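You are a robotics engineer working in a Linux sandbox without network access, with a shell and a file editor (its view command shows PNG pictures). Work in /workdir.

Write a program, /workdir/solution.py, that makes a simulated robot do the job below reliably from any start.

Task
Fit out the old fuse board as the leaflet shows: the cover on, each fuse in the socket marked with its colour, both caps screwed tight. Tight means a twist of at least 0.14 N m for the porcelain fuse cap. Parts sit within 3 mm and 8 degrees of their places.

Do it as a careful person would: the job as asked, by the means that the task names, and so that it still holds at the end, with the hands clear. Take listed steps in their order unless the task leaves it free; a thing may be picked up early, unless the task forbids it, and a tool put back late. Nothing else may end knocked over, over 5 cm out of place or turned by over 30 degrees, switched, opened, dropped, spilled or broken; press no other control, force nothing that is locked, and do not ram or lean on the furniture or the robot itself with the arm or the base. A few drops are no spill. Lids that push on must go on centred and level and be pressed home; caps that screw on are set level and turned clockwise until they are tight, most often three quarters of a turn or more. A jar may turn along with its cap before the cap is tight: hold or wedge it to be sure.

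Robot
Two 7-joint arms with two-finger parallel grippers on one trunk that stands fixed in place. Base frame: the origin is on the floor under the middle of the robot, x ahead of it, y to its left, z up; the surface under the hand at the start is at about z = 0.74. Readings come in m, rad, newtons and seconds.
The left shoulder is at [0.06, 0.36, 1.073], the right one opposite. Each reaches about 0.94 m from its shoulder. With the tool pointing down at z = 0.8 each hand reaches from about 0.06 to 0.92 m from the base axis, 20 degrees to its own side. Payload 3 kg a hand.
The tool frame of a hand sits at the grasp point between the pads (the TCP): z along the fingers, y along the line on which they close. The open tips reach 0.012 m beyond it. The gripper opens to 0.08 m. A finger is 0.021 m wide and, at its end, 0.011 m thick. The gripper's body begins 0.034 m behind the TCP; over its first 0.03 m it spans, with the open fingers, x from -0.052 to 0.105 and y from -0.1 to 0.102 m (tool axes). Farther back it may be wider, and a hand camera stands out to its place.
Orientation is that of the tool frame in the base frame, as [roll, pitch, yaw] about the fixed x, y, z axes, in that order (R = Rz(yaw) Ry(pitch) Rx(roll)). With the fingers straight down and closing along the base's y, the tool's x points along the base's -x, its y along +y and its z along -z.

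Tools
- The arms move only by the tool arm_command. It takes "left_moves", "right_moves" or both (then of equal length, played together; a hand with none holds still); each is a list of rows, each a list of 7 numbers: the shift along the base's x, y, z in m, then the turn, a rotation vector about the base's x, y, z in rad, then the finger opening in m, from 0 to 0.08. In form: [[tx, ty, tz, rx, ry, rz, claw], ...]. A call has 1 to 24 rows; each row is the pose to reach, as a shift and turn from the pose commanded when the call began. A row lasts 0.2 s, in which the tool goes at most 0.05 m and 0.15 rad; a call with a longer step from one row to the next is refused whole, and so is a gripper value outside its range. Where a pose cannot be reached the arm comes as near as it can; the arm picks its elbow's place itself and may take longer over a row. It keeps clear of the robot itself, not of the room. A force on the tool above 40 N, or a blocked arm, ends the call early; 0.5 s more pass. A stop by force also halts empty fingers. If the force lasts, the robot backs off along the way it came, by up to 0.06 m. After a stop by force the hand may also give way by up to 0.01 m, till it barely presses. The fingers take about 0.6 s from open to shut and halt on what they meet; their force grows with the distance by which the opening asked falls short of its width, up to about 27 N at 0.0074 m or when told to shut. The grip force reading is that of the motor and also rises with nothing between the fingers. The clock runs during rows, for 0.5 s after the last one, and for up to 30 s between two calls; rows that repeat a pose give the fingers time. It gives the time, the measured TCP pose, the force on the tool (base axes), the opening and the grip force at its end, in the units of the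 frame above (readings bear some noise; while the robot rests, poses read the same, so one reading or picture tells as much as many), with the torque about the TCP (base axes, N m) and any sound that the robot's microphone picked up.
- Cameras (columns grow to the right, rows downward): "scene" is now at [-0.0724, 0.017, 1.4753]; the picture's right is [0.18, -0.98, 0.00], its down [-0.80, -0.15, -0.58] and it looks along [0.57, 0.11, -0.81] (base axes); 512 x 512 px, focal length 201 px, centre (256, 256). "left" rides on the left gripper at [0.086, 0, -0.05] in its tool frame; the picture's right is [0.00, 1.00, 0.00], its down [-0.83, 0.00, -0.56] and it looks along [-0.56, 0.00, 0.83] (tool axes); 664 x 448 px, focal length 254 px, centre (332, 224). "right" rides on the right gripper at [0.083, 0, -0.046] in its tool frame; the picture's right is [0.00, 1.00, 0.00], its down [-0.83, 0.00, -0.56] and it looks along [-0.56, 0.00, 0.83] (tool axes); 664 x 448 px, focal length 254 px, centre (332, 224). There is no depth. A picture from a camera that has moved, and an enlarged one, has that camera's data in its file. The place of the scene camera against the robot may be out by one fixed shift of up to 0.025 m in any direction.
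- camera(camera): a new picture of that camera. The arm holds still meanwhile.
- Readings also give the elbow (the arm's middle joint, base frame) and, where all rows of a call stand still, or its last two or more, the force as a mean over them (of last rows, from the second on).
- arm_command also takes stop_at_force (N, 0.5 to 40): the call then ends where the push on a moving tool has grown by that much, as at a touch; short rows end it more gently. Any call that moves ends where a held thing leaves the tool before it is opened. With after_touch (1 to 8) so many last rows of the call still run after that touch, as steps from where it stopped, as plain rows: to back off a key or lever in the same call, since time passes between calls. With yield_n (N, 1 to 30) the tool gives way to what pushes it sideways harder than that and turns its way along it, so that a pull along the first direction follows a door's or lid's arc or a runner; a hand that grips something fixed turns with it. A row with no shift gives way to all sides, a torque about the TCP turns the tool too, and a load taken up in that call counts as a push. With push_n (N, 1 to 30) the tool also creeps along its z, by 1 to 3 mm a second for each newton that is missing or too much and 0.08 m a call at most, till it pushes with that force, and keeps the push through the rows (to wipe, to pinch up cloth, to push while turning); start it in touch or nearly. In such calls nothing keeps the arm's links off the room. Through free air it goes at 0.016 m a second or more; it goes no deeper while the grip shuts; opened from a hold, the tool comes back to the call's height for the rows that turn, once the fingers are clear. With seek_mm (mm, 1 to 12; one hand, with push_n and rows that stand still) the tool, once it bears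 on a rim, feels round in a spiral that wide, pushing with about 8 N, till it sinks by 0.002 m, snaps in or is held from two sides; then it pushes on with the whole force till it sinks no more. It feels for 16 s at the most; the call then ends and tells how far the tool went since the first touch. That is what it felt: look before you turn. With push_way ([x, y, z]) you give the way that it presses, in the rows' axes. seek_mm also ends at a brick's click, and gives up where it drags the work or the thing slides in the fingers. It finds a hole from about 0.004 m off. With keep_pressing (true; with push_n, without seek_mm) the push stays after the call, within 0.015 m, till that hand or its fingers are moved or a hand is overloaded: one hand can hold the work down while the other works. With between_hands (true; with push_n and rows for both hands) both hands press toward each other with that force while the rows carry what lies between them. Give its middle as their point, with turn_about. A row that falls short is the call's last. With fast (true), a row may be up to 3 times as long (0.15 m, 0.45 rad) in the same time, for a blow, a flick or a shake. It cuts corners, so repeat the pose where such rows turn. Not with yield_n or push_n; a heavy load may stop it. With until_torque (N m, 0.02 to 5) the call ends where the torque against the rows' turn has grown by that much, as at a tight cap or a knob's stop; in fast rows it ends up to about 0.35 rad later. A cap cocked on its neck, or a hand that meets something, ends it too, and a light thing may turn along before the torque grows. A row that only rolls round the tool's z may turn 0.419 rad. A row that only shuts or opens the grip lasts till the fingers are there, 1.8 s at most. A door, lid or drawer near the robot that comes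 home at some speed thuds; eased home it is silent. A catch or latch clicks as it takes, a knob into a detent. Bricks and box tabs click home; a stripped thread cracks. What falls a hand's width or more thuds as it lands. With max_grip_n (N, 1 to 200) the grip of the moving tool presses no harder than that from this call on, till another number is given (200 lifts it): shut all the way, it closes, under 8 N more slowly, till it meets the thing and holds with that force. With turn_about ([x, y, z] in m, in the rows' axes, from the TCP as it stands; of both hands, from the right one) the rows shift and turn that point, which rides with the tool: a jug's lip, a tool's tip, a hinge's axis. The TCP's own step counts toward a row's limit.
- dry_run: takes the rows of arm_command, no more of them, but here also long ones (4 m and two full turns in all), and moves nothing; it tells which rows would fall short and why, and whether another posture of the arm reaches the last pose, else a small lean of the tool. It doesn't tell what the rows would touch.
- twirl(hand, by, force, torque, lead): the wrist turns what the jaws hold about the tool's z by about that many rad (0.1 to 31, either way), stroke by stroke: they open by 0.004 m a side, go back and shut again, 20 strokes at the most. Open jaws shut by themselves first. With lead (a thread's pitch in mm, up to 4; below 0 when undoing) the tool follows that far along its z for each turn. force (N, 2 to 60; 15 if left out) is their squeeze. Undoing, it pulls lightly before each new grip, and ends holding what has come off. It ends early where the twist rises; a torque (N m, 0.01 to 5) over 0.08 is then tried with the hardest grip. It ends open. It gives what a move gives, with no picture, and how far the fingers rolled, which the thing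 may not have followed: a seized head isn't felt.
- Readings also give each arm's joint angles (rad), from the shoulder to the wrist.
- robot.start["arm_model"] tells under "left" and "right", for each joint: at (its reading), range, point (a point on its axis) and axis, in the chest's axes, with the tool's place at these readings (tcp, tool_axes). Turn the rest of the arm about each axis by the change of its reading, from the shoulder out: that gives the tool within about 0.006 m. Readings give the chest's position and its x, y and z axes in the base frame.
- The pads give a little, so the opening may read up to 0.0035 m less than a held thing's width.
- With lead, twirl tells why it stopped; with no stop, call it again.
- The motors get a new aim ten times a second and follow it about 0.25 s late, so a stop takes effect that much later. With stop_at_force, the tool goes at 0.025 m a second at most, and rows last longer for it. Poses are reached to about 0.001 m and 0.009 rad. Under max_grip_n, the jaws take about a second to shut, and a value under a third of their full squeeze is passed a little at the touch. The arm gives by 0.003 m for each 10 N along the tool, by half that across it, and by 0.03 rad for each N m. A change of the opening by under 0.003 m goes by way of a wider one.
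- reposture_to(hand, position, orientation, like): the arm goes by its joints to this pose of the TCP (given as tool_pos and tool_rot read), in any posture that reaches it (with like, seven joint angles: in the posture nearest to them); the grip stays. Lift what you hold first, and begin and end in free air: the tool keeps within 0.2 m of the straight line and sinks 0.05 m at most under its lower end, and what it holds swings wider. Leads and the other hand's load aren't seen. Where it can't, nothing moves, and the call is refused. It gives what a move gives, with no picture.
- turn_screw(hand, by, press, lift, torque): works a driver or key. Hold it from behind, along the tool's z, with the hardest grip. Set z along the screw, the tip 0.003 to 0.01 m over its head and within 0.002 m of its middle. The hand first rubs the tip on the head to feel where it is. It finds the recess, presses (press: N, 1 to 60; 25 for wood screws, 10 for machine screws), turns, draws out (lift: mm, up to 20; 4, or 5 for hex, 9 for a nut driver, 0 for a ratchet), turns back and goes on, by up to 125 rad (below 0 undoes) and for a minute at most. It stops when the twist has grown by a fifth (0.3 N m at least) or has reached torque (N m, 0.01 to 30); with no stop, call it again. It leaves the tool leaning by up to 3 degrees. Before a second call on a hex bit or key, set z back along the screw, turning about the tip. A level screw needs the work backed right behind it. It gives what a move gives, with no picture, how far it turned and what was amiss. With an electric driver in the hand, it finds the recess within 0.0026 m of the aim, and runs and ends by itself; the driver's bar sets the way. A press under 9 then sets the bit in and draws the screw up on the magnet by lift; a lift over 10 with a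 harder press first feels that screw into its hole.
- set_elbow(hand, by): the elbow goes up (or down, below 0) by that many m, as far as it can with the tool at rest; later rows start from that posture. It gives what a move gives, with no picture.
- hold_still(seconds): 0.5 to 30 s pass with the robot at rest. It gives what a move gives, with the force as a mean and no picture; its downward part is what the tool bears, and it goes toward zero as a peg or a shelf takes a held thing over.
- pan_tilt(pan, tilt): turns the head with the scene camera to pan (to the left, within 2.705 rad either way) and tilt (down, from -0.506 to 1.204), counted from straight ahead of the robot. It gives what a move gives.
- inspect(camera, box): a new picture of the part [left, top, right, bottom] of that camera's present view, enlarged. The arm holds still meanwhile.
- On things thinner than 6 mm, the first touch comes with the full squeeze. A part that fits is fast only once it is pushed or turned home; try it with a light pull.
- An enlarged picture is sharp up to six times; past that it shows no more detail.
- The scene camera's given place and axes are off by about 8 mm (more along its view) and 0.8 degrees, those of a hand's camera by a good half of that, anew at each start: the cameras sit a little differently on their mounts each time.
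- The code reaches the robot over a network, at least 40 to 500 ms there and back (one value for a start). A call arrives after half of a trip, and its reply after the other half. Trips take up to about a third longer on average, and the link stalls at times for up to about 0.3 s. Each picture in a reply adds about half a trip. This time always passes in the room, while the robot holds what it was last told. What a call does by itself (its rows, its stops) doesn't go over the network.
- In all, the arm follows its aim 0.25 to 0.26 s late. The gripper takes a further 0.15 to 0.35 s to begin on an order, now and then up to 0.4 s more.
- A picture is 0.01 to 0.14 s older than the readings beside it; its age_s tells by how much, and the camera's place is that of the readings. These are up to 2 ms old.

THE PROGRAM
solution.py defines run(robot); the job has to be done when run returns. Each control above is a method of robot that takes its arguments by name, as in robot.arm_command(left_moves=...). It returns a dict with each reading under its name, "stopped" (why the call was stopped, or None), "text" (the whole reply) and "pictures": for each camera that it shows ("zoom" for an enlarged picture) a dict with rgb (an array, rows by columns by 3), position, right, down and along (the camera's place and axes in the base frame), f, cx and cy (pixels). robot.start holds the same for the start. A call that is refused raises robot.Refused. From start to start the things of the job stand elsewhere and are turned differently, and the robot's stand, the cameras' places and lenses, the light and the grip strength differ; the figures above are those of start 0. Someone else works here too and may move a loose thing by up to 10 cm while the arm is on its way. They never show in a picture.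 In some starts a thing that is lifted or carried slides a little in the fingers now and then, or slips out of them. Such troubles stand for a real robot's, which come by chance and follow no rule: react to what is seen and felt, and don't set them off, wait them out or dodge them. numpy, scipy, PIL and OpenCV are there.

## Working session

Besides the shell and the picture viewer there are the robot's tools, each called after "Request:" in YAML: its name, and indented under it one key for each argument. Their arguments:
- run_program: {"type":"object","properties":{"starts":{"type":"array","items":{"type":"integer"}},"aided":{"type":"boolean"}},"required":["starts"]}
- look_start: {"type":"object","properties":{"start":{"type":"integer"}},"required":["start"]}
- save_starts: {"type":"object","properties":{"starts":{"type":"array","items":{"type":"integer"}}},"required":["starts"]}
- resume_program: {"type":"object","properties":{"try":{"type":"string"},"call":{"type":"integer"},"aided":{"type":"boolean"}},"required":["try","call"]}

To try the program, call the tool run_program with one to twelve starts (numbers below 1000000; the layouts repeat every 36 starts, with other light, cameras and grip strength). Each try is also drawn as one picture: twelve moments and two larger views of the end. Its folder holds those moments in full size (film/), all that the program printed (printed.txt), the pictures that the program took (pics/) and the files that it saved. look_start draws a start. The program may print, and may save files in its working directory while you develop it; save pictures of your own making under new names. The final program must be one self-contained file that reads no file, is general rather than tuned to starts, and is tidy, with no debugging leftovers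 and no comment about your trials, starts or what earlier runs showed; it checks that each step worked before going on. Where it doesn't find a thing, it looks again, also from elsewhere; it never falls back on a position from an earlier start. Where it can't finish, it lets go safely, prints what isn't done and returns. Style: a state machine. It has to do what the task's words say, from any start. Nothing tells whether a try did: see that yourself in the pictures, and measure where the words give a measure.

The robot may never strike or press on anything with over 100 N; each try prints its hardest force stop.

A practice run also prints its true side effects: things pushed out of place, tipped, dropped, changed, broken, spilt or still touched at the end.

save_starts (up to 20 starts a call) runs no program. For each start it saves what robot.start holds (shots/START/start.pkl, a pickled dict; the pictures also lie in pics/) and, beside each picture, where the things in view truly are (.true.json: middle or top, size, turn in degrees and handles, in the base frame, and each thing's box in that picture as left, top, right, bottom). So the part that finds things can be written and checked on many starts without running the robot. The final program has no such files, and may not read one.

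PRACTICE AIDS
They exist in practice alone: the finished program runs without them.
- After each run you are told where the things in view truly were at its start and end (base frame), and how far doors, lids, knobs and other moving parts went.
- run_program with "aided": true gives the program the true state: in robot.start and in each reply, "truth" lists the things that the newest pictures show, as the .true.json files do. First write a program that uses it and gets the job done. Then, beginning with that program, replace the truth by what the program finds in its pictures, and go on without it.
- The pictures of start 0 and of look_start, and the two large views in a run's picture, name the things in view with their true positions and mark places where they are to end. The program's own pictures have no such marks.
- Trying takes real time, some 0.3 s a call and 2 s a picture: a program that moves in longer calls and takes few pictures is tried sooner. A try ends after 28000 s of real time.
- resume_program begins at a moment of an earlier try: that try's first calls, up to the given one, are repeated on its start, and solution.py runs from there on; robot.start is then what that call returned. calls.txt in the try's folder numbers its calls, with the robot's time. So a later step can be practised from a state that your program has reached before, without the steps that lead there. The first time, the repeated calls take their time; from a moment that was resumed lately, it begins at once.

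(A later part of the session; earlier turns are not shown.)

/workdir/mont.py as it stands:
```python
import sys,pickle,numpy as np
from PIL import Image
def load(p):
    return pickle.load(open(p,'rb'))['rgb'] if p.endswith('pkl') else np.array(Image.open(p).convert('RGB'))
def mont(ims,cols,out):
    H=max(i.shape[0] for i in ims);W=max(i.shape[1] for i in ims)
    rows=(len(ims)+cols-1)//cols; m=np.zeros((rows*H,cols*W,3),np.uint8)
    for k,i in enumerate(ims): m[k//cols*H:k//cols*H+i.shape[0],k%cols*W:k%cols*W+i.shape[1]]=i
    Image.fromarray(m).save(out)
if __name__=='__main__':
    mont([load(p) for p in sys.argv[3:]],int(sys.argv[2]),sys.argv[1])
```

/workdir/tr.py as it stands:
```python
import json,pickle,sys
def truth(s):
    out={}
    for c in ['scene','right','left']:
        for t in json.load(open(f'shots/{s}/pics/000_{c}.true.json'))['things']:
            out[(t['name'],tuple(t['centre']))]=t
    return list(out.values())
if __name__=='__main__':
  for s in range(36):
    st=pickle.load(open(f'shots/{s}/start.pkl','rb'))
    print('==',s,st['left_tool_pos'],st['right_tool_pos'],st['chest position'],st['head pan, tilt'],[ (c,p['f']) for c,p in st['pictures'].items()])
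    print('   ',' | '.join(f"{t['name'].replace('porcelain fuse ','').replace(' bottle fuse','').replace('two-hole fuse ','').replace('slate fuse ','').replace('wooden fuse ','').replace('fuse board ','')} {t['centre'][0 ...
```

View /tmp/m.png

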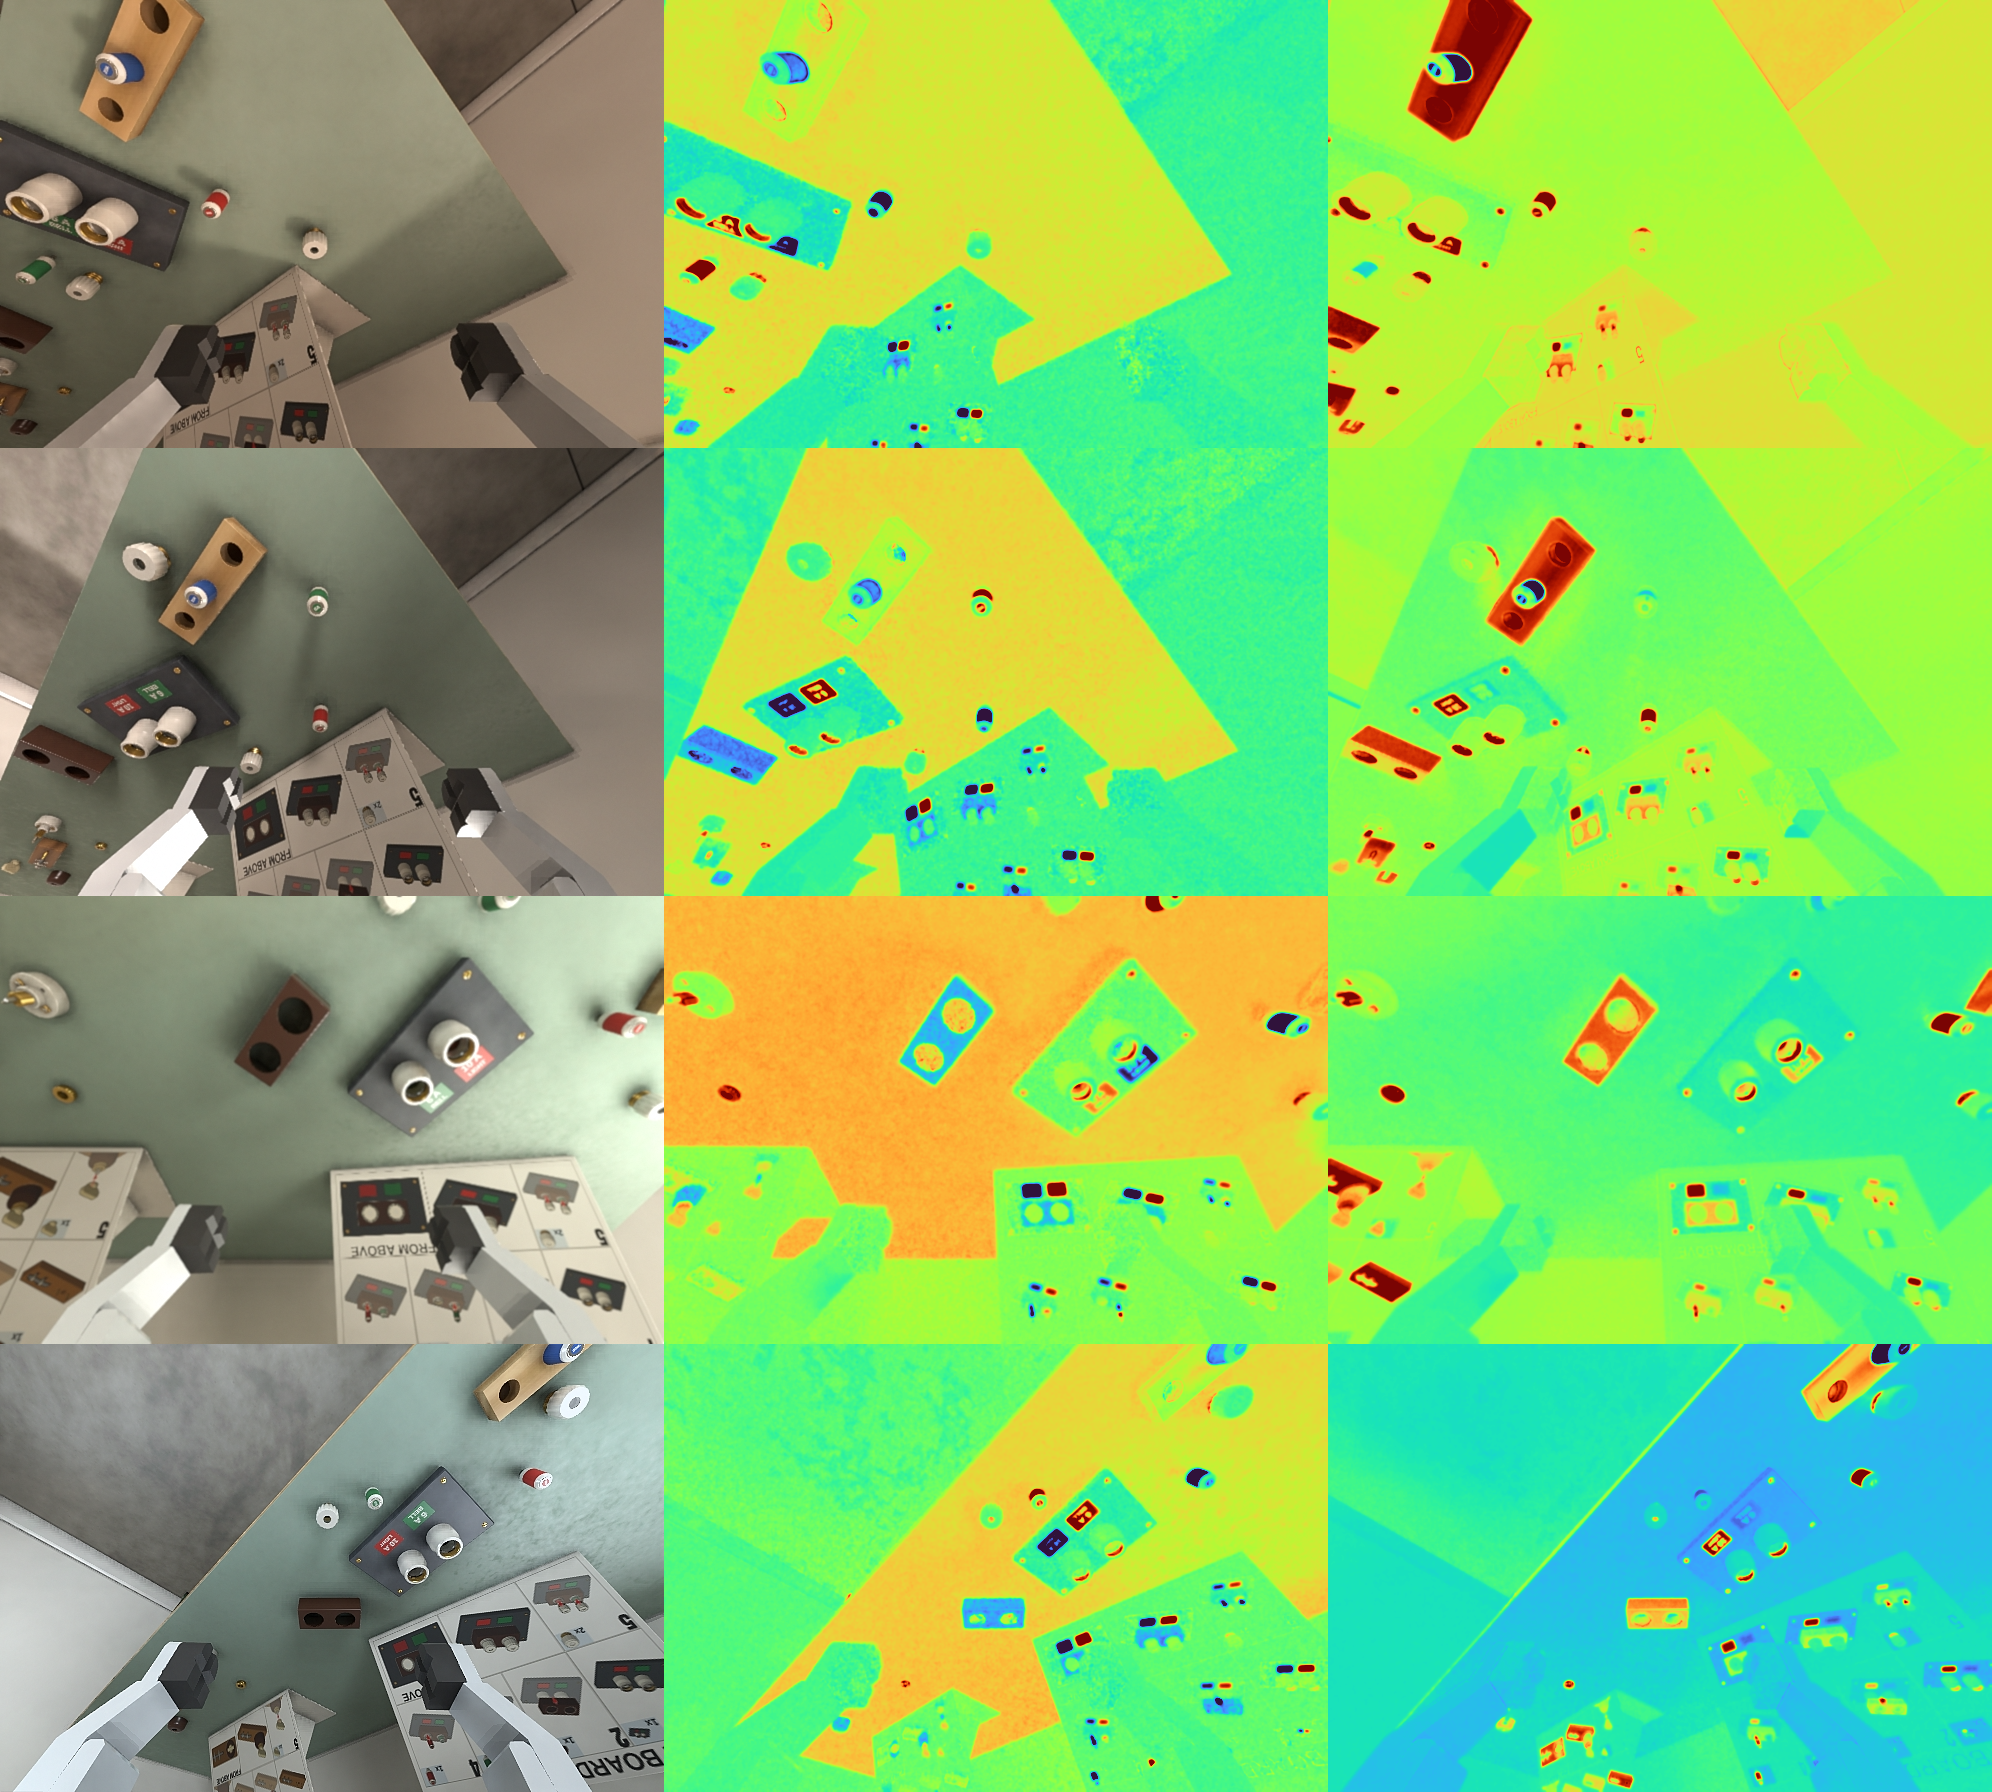

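```bash
mkdir -p /workdir/src && cd /workdir && cat > src/a_shapes.py <<'E'
from dataclasses import dataclass
from functools import cached_property
from itertools import combinations, product

import cv2
import numpy as np
from scipy.optimize import least_squares
from scipy.spatial.transform import Rotation

MM = 0.001
TABLE = 0.74
UP = np.array([0.0, 0.0, 1.0])


# ---------------------------------------------------------------- poses (4 x 4 matrices)

def frame(shift=(0, 0, 0), turn=(0, 0, 0)):
    """The pose with this shift and rotation vector."""
    pose = np.eye(4)
    pose[:3, :3] = cv2.Rodrigues(np.array(turn, float))[0]
    pose[:3, 3] = shift
    return pose


def spin(angle):
    return frame(turn=(0, 0, angle))


def raised(pose, by):
    return frame((0, 0, by)) @ pose


def inverse(pose):
    return np.linalg.inv(pose)


def apply(pose, points):
    return np.asarray(points) @ pose[:3, :3].T + pose[:3, 3]


def rotvec(pose):
    return Rotation.from_matrix(pose[:3, :3]).as_rotvec()


def unit(vectors):
    return vectors / (np.linalg.norm(vectors, axis=-1, keepdims=True) + 1e-12)


# ---------------------------------------------------------------- shapes (mm, foot at z = 0)

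def drum(material, *profile, at=(0, 0)):
    """A convex round piece, given by (radius, height) pairs."""
    angles = np.linspace(0, 2 * np.pi, 48, endpoint=False)
    circle = np.column_stack([np.cos(angles), np.sin(angles), 0 * angles])
    return material, np.vstack([circle * radius + (*at, z) for radius, z in profile]) * MM


def block(material, length, width, low, high, at=(0, 0), bevel=0):
    """A box with bevelled edges; points are spread over its top so that it can serve as an obstacle."""
    points = []
    for axis in range(3):
        inset = bevel * (np.arange(3) != axis)
        half = np.array([length, width, high - low]) / 2 - inset
        points += list(product(*((-h, h) for h in half)))
    points += product(*(np.linspace(-h, h, int(h / 4) + 2) for h in half[:2]), [half[2]])
    return material, (np.array(points) + (*at, (low + high) / 2)) * MM


def fuse_shape(colour):
    return [drum("metal", (3, 0), (3.5, 6)),
            drum("porcelain", (6, 6), (11, 12.5), (11, 19.5)),
            drum(colour, (11.1, 19.5), (11.1, 44.3)),
            drum("porcelain", (11, 44.3), (11, 45.5), (7.5, 48.5)),
            drum("metal", (7, 48.5), (7, 50)),
            drum(colour, (4.6, 50.1))]


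def board_shape(left, right):
    pieces = [block("slate", 200, 130, 0, 20, bevel=1.5)]
    pieces += [drum("brass", (4.2, 20.1), (3.5, 21.5), at=at) for at in product((-88, 88), (-53, 53))]
    for x, colour in ((-31, left), (31, right)):
        pieces += [block(colour, 42, 28, 20, 20.4, at=(x, -38.5)),
                   drum("porcelain", (22, 20), (22, 43), (19, 53), at=(x, 16)),
                   drum("porcelain", (19, 53), (19, 61.5), (17.5, 63), at=(x, 16)),
                   drum("hollow", (14.5, 63.1), at=(x, 16))]
    return pieces


SHAPES = {
    "board": board_shape("green", "red"),
    "cover": [block("brown", 122, 54, 0, 36, bevel=1.5)] + [drum("dark", (20, 36.1), at=(x, 0)) for x in (-31, 31)],
    "green fuse": fuse_shape("green"),
    "red fuse": fuse_shape("red"),
    "cap": [drum("brass", (13.3, 0), (13.3, 10.5)),
            drum("porcelain", (16.6, 10.5), (16.6, 30), (14.7, 33)),
            drum("hollow", (5.7, 33.1))],
    "stand": [block("wood", 144, 44, 0, 26, bevel=1), drum("blue", (11, 26), (11, 50.3)),
              drum("porcelain", (11, 50.3), (11, 51.5), (7, 56))],
}


@dataclass(eq=False)
class Thing:
    kind: str
    pose: np.ndarray
    score: float = 0.0

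    @property
    def at(self):
        return self.pose[:3, 3]

    @property
    def points(self):
        return apply(self.pose, np.vstack([points for _, points in SHAPES[self.kind]]))
E
cat > src/b_vision.py <<'E'


# ---------------------------------------------------------------- seeing

# Range of (lightness, greenness, warmth) of each material, against the table's own.
MATERIALS = {
    "table": ((-1.0, 0.6), (-0.04, 0.05), (-0.08, 0.1)),
    "porcelain": ((-0.3, 1.2), (-0.14, -0.045), (-0.08, 0.14)),
    "metal": ((-0.8, 1.2), (-0.14, -0.03), (-0.08, 0.14)),
    "slate": ((-1.6, -0.15), (-0.16, -0.055), (-0.22, 0.02)),
    "brown": ((-1.6, -0.15), (-0.28, -0.11), (0.06, 0.5)),
    "red": ((-1.0, 0.5), (-0.8, -0.25), (0.15, 0.8)),
    "green": ((-1.0, 0.4), (0.06, 0.6), (-0.3, 0.06)),
    "blue": ((-1.2, 0.3), (-0.3, -0.05), (-0.8, -0.2)),
    "brass": ((-1.0, 0.7), (-0.08, 0.2), (0.15, 0.7)),
    "wood": ((-0.5, 0.7), (-0.11, 0.03), (0.17, 0.5)),
    "dark": ((-2.6, -0.6), (-0.14, 0.08), (-0.15, 0.2)),
    "hollow": ((-2.0, 0.2), (-0.14, 0.1), (-0.15, 0.4)),
}
COLOUR_STEP = np.array([0.3, 0.04, 0.08])
TYPICAL = {name: np.mean(ranges, axis=1) / COLOUR_STEP for name, ranges in MATERIALS.items()}
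NAMES = list(MATERIALS)
MASKED = 255


def colour_features(rgb):
    red, green, blue = np.moveaxis(np.log(np.maximum(rgb, 0) + 8), -1, 0)
    return np.stack([(red + green + blue) / 3, green - (red + blue) / 2, (red - blue) / 2], -1)


def sample(image, pixels, outside=0):
    """The image's values at (rows x columns x 2) pixel positions."""
    return cv2.remap(image, np.float32(pixels), None, cv2.INTER_LINEAR, borderValue=(outside,) * 3)


class View:
    """A hand camera's picture. mount, the correction of the camera's place, is shared by all its views."""

    def __init__(self, picture, tool, opening, mount):
        self.rgb = picture["rgb"].astype(np.float32)
        self.focal = picture["f"]
        self.centre = np.array([picture["cx"], picture["cy"]]) - 0.5
        axes = Rotation.from_matrix(np.column_stack([picture[k] for k in ("right", "down", "along")]))
        self.given = frame(picture["position"], axes.as_rotvec())
        self.tool, self.opening, self.mount = tool, opening, mount
        self.maps = {}

    @property
    def pose(self):
        return self.given @ frame(self.mount[:3], self.mount[3:])

    def project(self, points):
        pose = self.pose
        local = (points - pose[:3, 3]) @ pose[:3, :3]
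        return self.centre + self.focal * local[..., :2] / np.maximum(local[..., 2:], 0.005)

    def rays(self, pixels):
        flat = (pixels - self.centre) / self.focal
        return unit(np.column_stack([flat, np.ones(len(flat))]) @ self.pose[:3, :3].T)

    @cached_property
    def own_hand(self):
        """Mask of the fingers and of the palm's edge."""
        mask = np.zeros(self.rgb.shape[:2], np.uint8)
        gap = self.opening / 2
        for side in (-1, 1):
            for sections in (((0, 0.013, 0.014), (0, 0.013, -0.011)), ((0.002, 0.015, -0.008), (0.004, 0.036, -0.07))):
                points = [(x, side * (gap + y), z) for inner, outer, z in sections
                          for y in (inner, outer) for x in (-0.012, 0.012)]
                cv2.fillConvexPoly(mask, cv2.convexHull(np.int32(self.project(apply(self.tool, points)))), 1)
        mask[max(0, int(self.centre[1] + 0.7 * self.focal)):] = 1
        return mask > 0

    @cached_property
    def colours(self):
        """Colour features of each pixel against those of the table round it."""
        features = colour_features(cv2.GaussianBlur(self.rgb, (0, 0), 0.8))
        coarse = features[::4, ::4]
        table = (np.abs(coarse[..., 1] - 0.12) < 0.05) & (coarse[..., 0] > np.median(coarse[..., 0]) - 0.7)
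        usual = np.median(coarse[table], axis=0) if table.any() else np.float32([4.8, 0.11, 0.04])
        weight = np.float32(table & (np.abs(coarse[..., 2] - usual[2]) < 0.12))
        local = cv2.GaussianBlur((coarse - usual) * weight[..., None], (0, 0), 9)
        local /= cv2.GaussianBlur(weight, (0, 0), 9)[..., None] + 0.03
        return features - usual - cv2.resize(local, features.shape[1::-1])

    def map(self, material):
        """How well each pixel fits a material, from 0 to 1."""
        if material not in self.maps:
            low, high = np.float32(MATERIALS[material]).T
            miss = (np.clip(self.colours, low, high) - self.colours) / np.float32(COLOUR_STEP)
            self.maps[material] = np.exp(-8 * (miss ** 2).sum(-1)) * ~self.own_hand
        return self.maps[material]

    def outlines(self, thing):
        """The thing's pieces from back to front: material, and the outline in its own axes and in pixels."""
        eye = apply(inverse(thing.pose), self.pose[:3, 3])
        found = []
        for material, points in SHAPES[thing.kind]:
            pixels = self.project(apply(thing.pose, points))
            hull = cv2.convexHull(np.float32(pixels), returnPoints=False)[:, 0]
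            order = abs(eye[2] - (points[0, 2] + points[-1, 2]) / 2), np.linalg.norm(eye - points[0])
            found.append((order, material, points[hull], pixels[hull]))
        return [entry[1:] for entry in sorted(found, key=lambda entry: entry[0], reverse=True)]

    def draw(self, outlines):
        """An image of piece numbers; 0 is the background."""
        numbers = np.zeros(self.rgb.shape[:2], np.uint8)
        for number, (_, _, pixels) in enumerate(outlines, 1):
            cv2.fillConvexPoly(numbers, np.int32(np.clip(pixels, -3e4, 3e4) * 16), number, shift=4)
        numbers[self.own_hand] = MASKED
        return numbers

    def edges(self, thing, reach):
        """Search the picture across the thing's outlines, up to reach pixels to each side.

        Gives points of the thing, their normals in the picture, the pixels where their edges are, and how
        clear each edge is."""
        outlines = self.outlines(thing)
        numbers = self.draw(outlines)
        typical = np.array([TYPICAL[name] for name in ["table"] + [entry[0] for entry in outlines]])
        points, normals, owners = [], [], []
        for number, (_, corners, pixels) in enumerate(outlines, 1):
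            sides = np.roll(pixels, -1, axis=0) - pixels
            ends = np.r_[0, np.cumsum(np.linalg.norm(sides, axis=1))]
            marks = np.linspace(0, ends[-1], int(np.clip(ends[-1] / 4, 12, 90)), endpoint=False)
            side = np.minimum(np.searchsorted(ends, marks, "right"), len(sides)) - 1
            points.append(np.column_stack([np.interp(marks, ends, np.r_[c, c[0]]) for c in corners.T]))
            normals.append(unit(sides[side]) @ [[0, -1], [1, 0]])
            owners.append(np.full(len(marks), number))
        points, normals, owners = map(np.concatenate, (points, normals, owners))
        pixels = self.project(apply(thing.pose, points))
        across = pixels[:, None] + normals[:, None] * np.array([[-1.5], [2.0], [-reach - 3], [reach + 3]])
        beside = cv2.remap(numbers, np.float32(across), None, cv2.INTER_NEAREST, borderValue=MASKED)
        keep = (beside[:, 0] == owners) & (beside[:, 1] < owners) & (beside[:, 2:] != MASKED).all(1)
        contrast = typical[owners] - typical[beside[:, 1] * keep]
        keep &= np.linalg.norm(contrast, axis=1) > 1
        points, normals, pixels, contrast = points[keep], normals[keep], pixels[keep], unit(contrast[keep])
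        if not keep.any():
            return points, normals, pixels, np.zeros(0)

        steps = np.arange(-reach - 3, reach + 4)
        line = pixels[:, None] + normals[:, None] * steps[:, None]
        aside = normals[:, None, ::-1] * (1, -1)
        profile = sum(sample(self.rgb, line + k * aside) for k in (-1, 0, 1)) / 3
        features = colour_features(profile) / COLOUR_STEP
        drop = features[:, 1:-5] + features[:, 2:-4] - features[:, 4:-2] - features[:, 5:-1]
        response = np.einsum("nkc,nc->nk", drop, contrast) / 2
        best = np.argmax(response * (1 - 0.4 * (steps[3:-3] / reach) ** 2), axis=1)
        rows = np.arange(len(best))
        window = profile[rows[:, None], best[:, None] + np.arange(7)]
        inner, outer = window[:, :2].mean(1), window[:, -2:].mean(1)
        share = np.einsum("nkc,nc->nk", window[:, 1:-1] - outer[:, None], inner - outer)
        share /= ((inner - outer) ** 2).sum(1, keepdims=True) + 1e-6
        offset = steps[3:-3][best] + np.clip(share.sum(1) - 2.5, -1.5, 1.5)
        return points, normals, pixels + normals * offset[:, None], np.clip(response[rows, best] - 0.4, 0, 1)


def fit(thing, views, slack, start_within, mount_slack=None):
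    """Move a thing until its outlines lie on the pictures' edges, and score the match.

    slack is how far it may stray along and about the base's axes (0: not at all). With mount_slack the
    camera's mount is fitted as well."""
    slack = np.r_[slack, np.zeros(6) if mount_slack is None else mount_slack]
    free = slack > 0
    mount, first_mount, first = views[0].mount, views[0].mount.copy(), thing.pose
    pivot = frame(thing.points.mean(0))
    change = np.zeros(12)

    def settle(values):
        change[free] = values * slack[free]
        thing.pose = pivot @ frame(change[:3], change[3:6]) @ inverse(pivot) @ first
        mount[:] = first_mount + change[6:]

    def misses():
        return np.concatenate([((view.project(apply(thing.pose, points)) - seen) * normals).sum(1)
                               for view, (points, normals, seen, _) in zip(views, found)])

    values = np.zeros(free.sum())
    for within in start_within * np.array([1, 0.6, 0.3, 0.15, 0]):
        reaches = [int(np.clip(within * v.focal / np.linalg.norm(v.pose[:3, 3] - thing.at), 2, 30)) for v in views]
        found = [view.edges(thing, reach) for view, reach in zip(views, reaches)]
        clear = np.concatenate([entry[3] for entry in found])
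        if clear.sum() < 8:
            thing.score = 0.0
            return thing
        spread = np.concatenate([np.full(len(entry[3]), 0.3 * reach) for entry, reach in zip(found, reaches)])
        miss = misses()
        slopes = []
        for nudge in np.eye(len(values)) * 0.01:
            settle(values + nudge)
            slopes.append((misses() - miss) / 0.01)
        slopes, step = np.array(slopes), np.zeros(len(values))
        for _ in range(6):
            weight = 0.2 * clear / (spread ** 2 + (miss + step @ slopes) ** 2)
            step = -np.linalg.solve(slopes * weight @ slopes.T + np.eye(len(values)), slopes @ (weight * miss) + values)
        values += step
        settle(values)
    thing.score = float(np.mean(clear * (np.abs(misses()) < 1.3)))
    return thing
E
cat > build.sh <<'E'
#!/bin/bash
cd /workdir; cat src/[a-z]_*.py > main.py
E
chmod +x build.sh; ./build.sh
cat > tl.py <<'E'
import pickle,numpy as np,cv2,json,time
from scipy.spatial.transform import Rotation
import main as S
from tr import truth
from mont import mont
np.set_printoptions(precision=2,suppress=True,linewidth=200)
KIND={'slate fuse board':'board','two-hole fuse cover':'cover','red bottle fuse':'red fuse','green bottle fuse':'green fuse','porcelain fuse cap':'cap','wooden fuse stand':'stand'}
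def toolpose(r,h): return S.frame(r[h+'_tool_pos'],Rotation.from_euler('xyz',r[h+'_tool_rot']).as_rotvec())
def startview(s,h):
    st=pickle.load(open(f'shots/{s}/start.pkl','rb'))
    return S.View(st['pictures'][h],toolpose(st,h),st[h+'_opening'],np.zeros(6))
def pklview(f,mount):
    p=pickle.load(open(f,'rb')); r=p['reading']; h=p.get('hand','right')
    if h+'_tool_pos' in r: return S.View(p,toolpose(r,h),r[h+'_opening'],mount)
    v=S.View(p,np.eye(4),0.08,mount)
    cam=np.eye(4); cam[:3,:3]=np.array([[0,1,0],[-.8267,0,-.5625],[-.5625,0,.8267]]).T; cam[:3,3]=(0.0864,0,-0.05); v.tool=v.given@np.linalg.inv(cam); return v
def things(s):
    return [S.Thing(KIND[t['name']],S.frame((*t['centre'][:2],S.TABLE),(0,0,np.radians(t['yaw'])))) for t in truth(s) if t['name'] in KIND]
def overlay(v,ths,scale=2,crop=None,pad=25):
    im=cv2.resize(np.uint8(v.rgb),None,fx=scale,fy=scale,interpolation=cv2.INTER_CUBIC); allp=[]
    for th in ths:
        pts,n,seen,cl=v.edges(th,2); px=v.project(S.apply(th.pose,pts)); allp.append(px)
        for p,q,c in zip(px,seen,cl):
            good=c>0.5 and np.linalg.norm(p-q)<1.3
            cv2.circle(im,tuple(np.int32(((p+.5)*scale-.5)*16)),16,(0,255,255) if good else (255,0,255),-1,cv2.LINE_AA,4)
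    if crop:
        a=np.vstack(allp); lo=np.maximum((a.min(0)-pad)*scale,0).astype(int); hi=((a.max(0)+pad)*scale).astype(int); im=im[lo[1]:hi[1],lo[0]:hi[0]]
    return im
E
cat > t1.py <<'E'
from tl import *
m=np.zeros(6)
V=[pklview(f'runs/006_start17/b{i}z.pkl',m) for i in range(10)]
b=[t for t in things(17) if t.kind=='board'][0]
t=time.time()
S.fit(b,V,[.01,.01,0,0,0,.05],0.008,[.005]*3+[.01]*3); print(b.at*1000,np.degrees(S.rotvec(b.pose)),b.score,m*1000,time.time()-t)
S.fit(b,V,[.01,.01,0,0,0,.05],0.002,[.005]*3+[.01]*3); print(b.at*1000,np.degrees(S.rotvec(b.pose)),b.score,m*1000)
print(np.load('m17r.npy')*1000)
ims=[overlay(v,[b],1.5) for v in V[:4]]
for i in(0,1): ims[i+0]=overlay(V[i],[b],1.5)
v=pklview('runs/008_start17/g3.pkl',m); im=overlay(v,[b],1.5); mk=cv2.resize(np.uint8(v.own_hand),None,fx=1.5,fy=1.5)>0; im[mk]=im[mk]*0.6+(80,0,0); ims[2]=im
v=pklview('runs/010_start17/k2.pkl',m); im=overlay(v,[],1.5); mk=cv2.resize(np.uint8(v.own_hand),None,fx=1.5,fy=1.5)>0; im[mk]=im[mk]*0.6+(80,0,0); ims[3]=im
mont(ims,2,'/tmp/m.png')
E
python3 t1.py
```

```text
[ 541.01 -178.06  740.  ] [ 0.   0.  36.1] 0.8508719635223431 [ 0.08  2.43 -3.65  8.42 -5.89  2.2 ] 0.6193134784698486
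[ 541.01 -178.06  740.  ] [ 0.    0.   36.08] 0.851104660649869 [ 0.12  2.45 -3.65  8.51 -6.08  2.52]
[-0.23  0.71 -4.13  1.13 -4.58  0.47]
```

View /tmp/m.png

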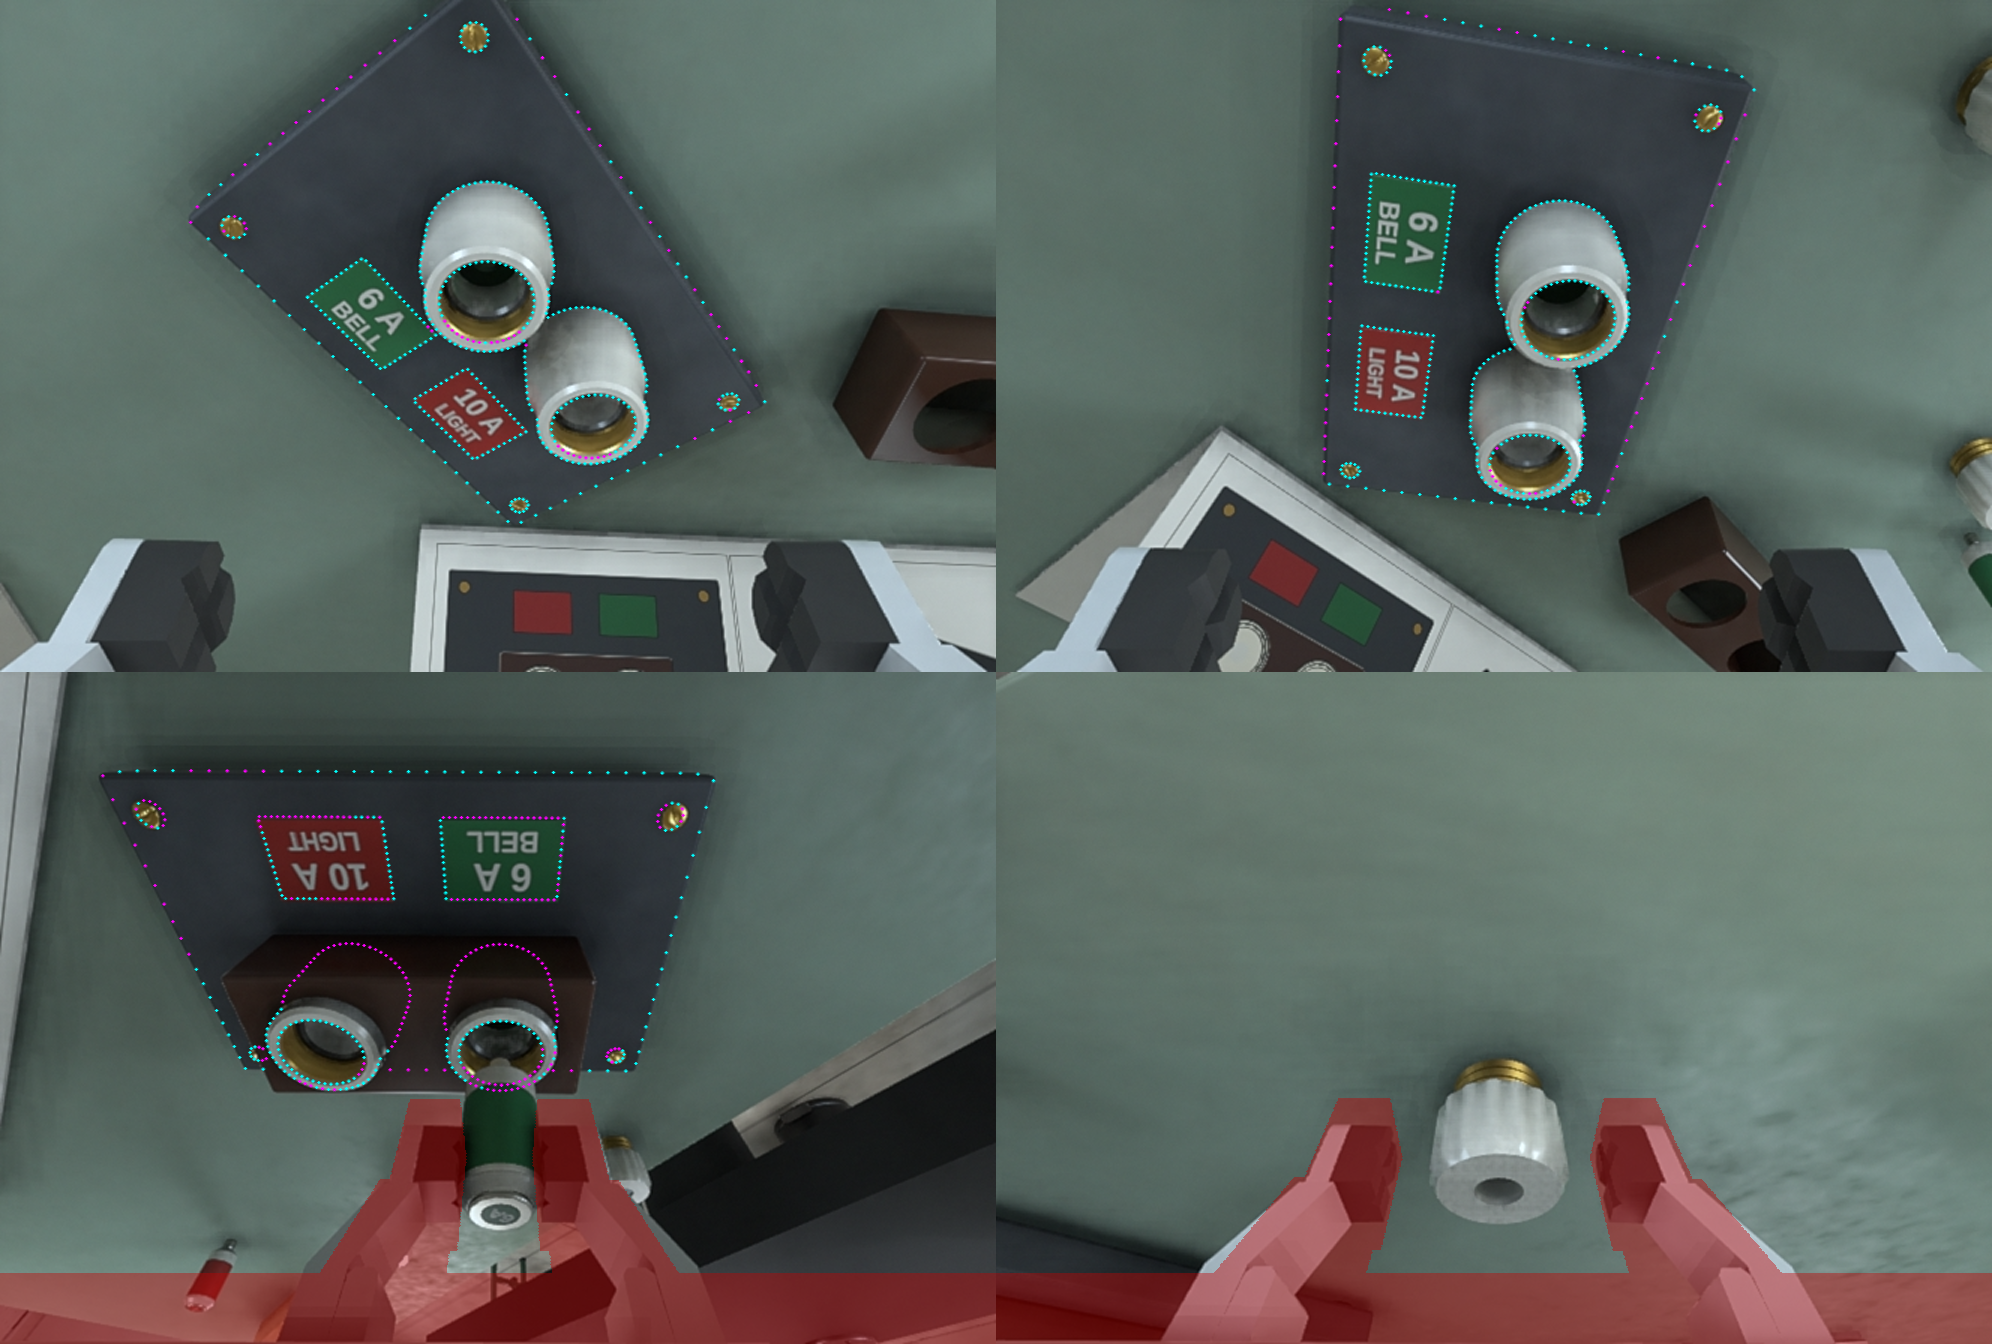

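```bash
cd /workdir && cat > shapefit.py <<'E'
from tl import *
from scipy.optimize import least_squares
def sd(poly,q):
    e=np.roll(poly,-1,0)-poly; L=np.linalg.norm(e,axis=1); ok=L>1e-6; n=(e[ok]/L[ok,None])@[[0,-1],[1,0]]
    return ((q[:,None]-poly[ok])*n).sum(-1).max(1)
def bundle(kind,make,p0,obs,mounts,mfree=True,its=3,reach=3,prior=3.0,zfree=False):
    """obs: list of (thing,[views])"""
    names=list(p0); p=np.array([p0[k] for k in names],float)
    for it in range(its):
        S.SHAPES[kind]=make(**dict(zip(names,p)))
        E=[]
        for th,vs in obs:
            for v in vs:
                pts,n,seen,cl=v.edges(th,reach); px=v.project(S.apply(th.pose,pts))
                hulls=[cv2.convexHull(np.float32(v.project(S.apply(th.pose,P))))[:,0].astype(float) for _,P in S.SHAPES[kind]]
                own=np.argmin([np.abs(sd(h,px)) for h in hulls],0); ok=cl>0.6
                E.append((th,v,own[ok],seen[ok]))
        P0=[th.pose.copy() for th,_ in obs]; M0=[m.copy() for m in mounts]
        def res(x,detail=False):
            sh=make(**dict(zip(names,x[:len(p)]))); k=len(p)
            for (th,_),Q in zip(obs,P0): th.pose=Q@S.frame((x[k]*.001,x[k+1]*.001,x[k+3]*.001*zfree),(0,0,x[k+2]*.01)); k+=4
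            for m,m0 in zip(mounts,M0): m[:]=m0+x[k:k+6]*.001*mfree; k+=6
            out=[];ow=[]
            for th,v,own,seen in E:
                for j in np.unique(own):
                    h=v.project(S.apply(th.pose,sh[j][1])); h=h[cv2.convexHull(np.float32(h),returnPoints=False)[:,0]]
                    out.append(sd(h,seen[own==j])); ow.append(np.full((own==j).sum(),j))
            if detail: return np.concatenate(out),np.concatenate(ow)
            return np.concatenate(out+[(x[:len(p)]-[p0[k] for k in names])/prior,x[len(p):]*0.02])
        x0=np.r_[p,np.zeros(4*len(obs)+6*len(mounts))]
        def jac(x):
            r=res(x); return np.column_stack([(res(x+d)-r)/0.02 for d in np.eye(len(x))*0.02])
        o=least_squares(res,x0,jac,loss='cauchy',f_scale=0.4,max_nfev=6); p=o.x[:len(p)]; r,ow=res(o.x,True)
    S.SHAPES[kind]=make(**dict(zip(names,p)))
    print({k:round(float(v),2) for k,v in zip(names,p)}); print('mounts',[m*1000 for m in mounts]); print([(int(j),int((ow==j).sum()),round(float(np.median(np.abs(r[ow==j]))),2)) for j in np.unique(ow)])
    for th,_ in obs: print(th.at*1000,np.degrees(S.rotvec(th.pose))[2].round(2))
E
cat > t2.py <<'E'
from shapefit import *
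from itertools import product
drum,block=S.drum,S.block
def make(L,W,bev,H,sr,sz,sx,sy,lw,lh,ly,lz,r0,z1,r1,z2,z3,r2,top,rb,oy,ox):
    pieces = [block("slate", L, W, 0, H, bevel=bev)]
    pieces += [drum("brass", (sr, H+.1), (sr-.7, sz), at=at) for at in product((-sx, sx), (-sy, sy))]
    for x, colour in ((-ox, 'green'), (ox, 'red')):
        pieces += [block(colour, lw, lh, lz-.1, lz, at=(x, ly)),
                   drum("porcelain", (r0, H), (r0, z1), (r1, z2), at=(x, oy)),
                   drum("porcelain", (r1, z2), (r1, z3), (r2, top), at=(x, oy)),
                   drum("hollow", (rb, top+.1), at=(x, oy))]
    return pieces
m=np.load('m17r.npy')
V=[pklview(f'runs/006_start17/b{i}z.pkl',m) for i in range(10)]
b=[t for t in things(17) if t.kind=='board'][0]; print(b.at)
S.fit(b,V,[.01,.01,0,0,0,.05],0.008,[.005]*3+[.01]*3)
bundle('board',make,dict(L=200,W=130,bev=1.5,H=20,sr=4.2,sz=21.5,sx=88,sy=53,lw=42,lh=28,ly=-38.5,lz=20.4,r0=22,z1=43,r1=19,z2=53,z3=61.5,r2=17.5,top=63,rb=14.5,oy=16,ox=31),[(b,V)],[m],its=2)
for v in V:
    t=S.Thing('board',b.pose.copy()); S.fit(t,[v],[.01,.01,.01,0,0,.05],0.002); print((t.at-b.at)*1000,round(t.score,2),v.pose[:3,3],v.focal)
E
time python3 t2.py; python3 geo1.py | sed -n 11,17p
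```

```text
[ 0.54 -0.18  0.74]
{'L': 201.19, 'W': 131.19, 'bev': 1.9, 'H': 20.62, 'sr': 4.09, 'sz': 21.96, 'sx': 89.06, 'sy': 53.62, 'lw': 42.67, 'lh': 28.37, 'ly': -38.08, 'lz': 21.03, 'r0': 22.14, 'z1': 41.71, 'r1': 19.32, 'z2': 48.53, 'z3': 61.45, 'r2': 18.78, 'top': 62.28, 'rb': 14.7, 'oy': 16.63, 'ox': 31.4}
mounts [array([ 0.18,  0.85, -6.01,  2.01, -6.17,  1.67])]
[(0, 812, 0.61), (1, 124, 0.34), (2, 123, 0.42), (3, 120, 0.55), (4, 116, 0.51), (5, 480, 0.18), (6, 412, 0.23), (7, 279, 0.24), (8, 405, 0.4), (9, 452, 0.12), (10, 367, 0.21), (11, 296, 0.25), (12, 379, 0.39)]
[ 541.3  -178.42  740.  ] 36.09
[-0.08  0.01 -0.05] 0.89 [ 0.39 -0.18  0.98] 456.9
[ 0.11 -0.03 -0.08] 0.89 [ 0.44 -0.28  0.98] 456.9
[-0.14  0.14  0.04] 0.91 [ 0.55 -0.32  0.98] 456.9
[ 0.06 -0.08  0.09] 0.91 [ 0.54 -0.23  1.02] 456.9
[ 0.4   0.66 -0.48] 0.92 [ 0.37 -0.35  0.96] 456.9
[ 0.04 -0.15 -0.4 ] 0.92 [ 0.45 -0.18  1.06] 456.9
[-0.02 -0.03  0.18] 0.88 [ 0.44 -0.07  0.98] 456.9
[ 0.01  0.16 -0.  ] 0.9 [ 0.54 -0.03  0.99] 456.9
[ 0.02 -0.01  0.13] 0.94 [ 0.54 -0.13  1.02] 456.9
[ 0.3  -0.18 -0.27] 0.88 [ 0.38 -0.01  0.96] 456.9
80 [-0.0002  0.0007 -0.0041  0.0011 -0.0046  0.0005] 0.10818909746787142 3.7728388205995884
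[[ 0.4383 -0.1874  0.7613]
 [ 0.5012 -0.2732  0.7612]
 [ 0.6438 -0.1689  0.7613]
 [ 0.581  -0.083   0.7613]]
[ 0.5411 -0.1781  0.7613] [np.float64(0.10638216231783126), np.float64(0.1767511058022632), np.float64(0.10641478704256119), np.float64(0.17679920952298064)] 36.19662122700687
0 [ 0.03  0.28  0.02  0.23  0.01  0.19 -0.04  0.22]
real	0m17.311s
user	0m18.131s
sys	0m0.206s
```

```bash
cd /workdir && cat > t2.py <<'E'
from shapefit import *
from itertools import product
drum,block=S.drum,S.block
def make(bev,sr,sz,lw,lh,ly,lz,r0,z1,r1,z2,z3,r2,top,rb,L,W,H=20,sx=88,sy=53,oy=16,ox=31):
    pieces = [block("slate", L, W, 0, H, bevel=bev)]
    pieces += [drum("brass", (sr, H+.1), (sr*.6, sz), at=at) for at in product((-sx, sx), (-sy, sy))]
    for x, colour in ((-ox, 'green'), (ox, 'red')):
        pieces += [block(colour, lw, lh, lz-.1, lz, at=(x, ly)),
                   drum("porcelain", (r0, H), (r0, z1), (r1, z2), at=(x, oy)),
                   drum("porcelain", (r1, z2), (r1, z3), (r2, top), at=(x, oy)),
                   drum("hollow", (rb, top+.1), at=(x, oy))]
    return pieces
m=np.load('m17r.npy')
V=[pklview(f'runs/006_start17/b{i}z.pkl',m) for i in range(10)]+[pklview(f'runs/005_start17/b_{i}z.pkl',m) for i in 'abc']
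b=[t for t in things(17) if t.kind=='board'][0]
S.fit(b,V,[.01,.01,0,0,0,.05],0.008,[.005]*3+[.01]*3)
bundle('board',make,dict(L=200,W=130,bev=2,sr=4.2,sz=22,lw=42,lh=28,ly=-38,lz=20.4,r0=22,z1=42,r1=19,z2=50,z3=61.5,r2=18,top=63,rb=14.5),[(b,V)],[m],its=3)
for v in V:
    t=S.Thing('board',b.pose.copy()); S.fit(t,[v],[.01,.01,.01,0,0,.05],0.002); print((t.at-b.at)*1000,round(t.score,2),v.pose[:3,3],v.focal)
mont([overlay(V[i],[b],1.5) for i in (4,10,11,12)],2,'/tmp/m.png')
E
time python3 t2.py
```

```text
{'L': 198.6, 'W': 128.83, 'bev': 0.61, 'sr': 4.01, 'sz': 22.65, 'lw': 42.13, 'lh': 27.97, 'ly': -38.01, 'lz': 20.78, 'r0': 21.84, 'z1': 41.76, 'r1': 19.06, 'z2': 49.8, 'z3': 60.76, 'r2': 18.54, 'top': 61.61, 'rb': 14.53}
mounts [array([ 0.13,  1.04, -2.64,  3.5 , -6.09,  1.83])]
[(0, 950, 0.74), (1, 172, 0.68), (2, 123, 0.54), (3, 142, 0.48), (4, 158, 0.46), (5, 711, 0.26), (6, 582, 0.25), (7, 394, 0.32), (8, 595, 0.52), (9, 613, 0.15), (10, 512, 0.29), (11, 403, 0.3), (12, 550, 0.49)]
[ 541.07 -178.11  740.  ] 36.1
[-0.02 -0.07 -0.11] 0.89 [ 0.4  -0.18  0.98] 456.9
[ 0.15 -0.03 -0.06] 0.84 [ 0.44 -0.28  0.98] 456.9
[-0.08 -0.04  0.32] 0.91 [ 0.55 -0.32  0.98] 456.9
[ 0.09 -0.21  0.27] 0.87 [ 0.54 -0.23  1.02] 456.9
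[ 0.38  0.58 -0.39] 0.86 [ 0.38 -0.35  0.96] 456.9
[-0.26 -0.19  0.17] 0.89 [ 0.45 -0.18  1.06] 456.9
[ 0.08 -0.15  0.05] 0.88 [ 0.44 -0.08  0.98] 456.9
[ 0.    0.05 -0.08] 0.89 [ 0.54 -0.03  0.98] 456.9
[0.03 0.08 0.35] 0.92 [ 0.54 -0.13  1.02] 456.9
[ 0.29 -0.17 -0.15] 0.89 [ 0.38 -0.01  0.96] 456.9
[-0.05  0.18  0.06] 0.91 [ 0.39 -0.16  1.01] 758.4
[-0.17 -0.13  0.43] 0.96 [ 0.52 -0.17  1.05] 758.4
[-0.1   0.01  0.54] 0.77 [ 0.28 -0.17  0.9 ] 762.9
real	0m32.682s
user	0m34.137s
sys	0m0.334s
```

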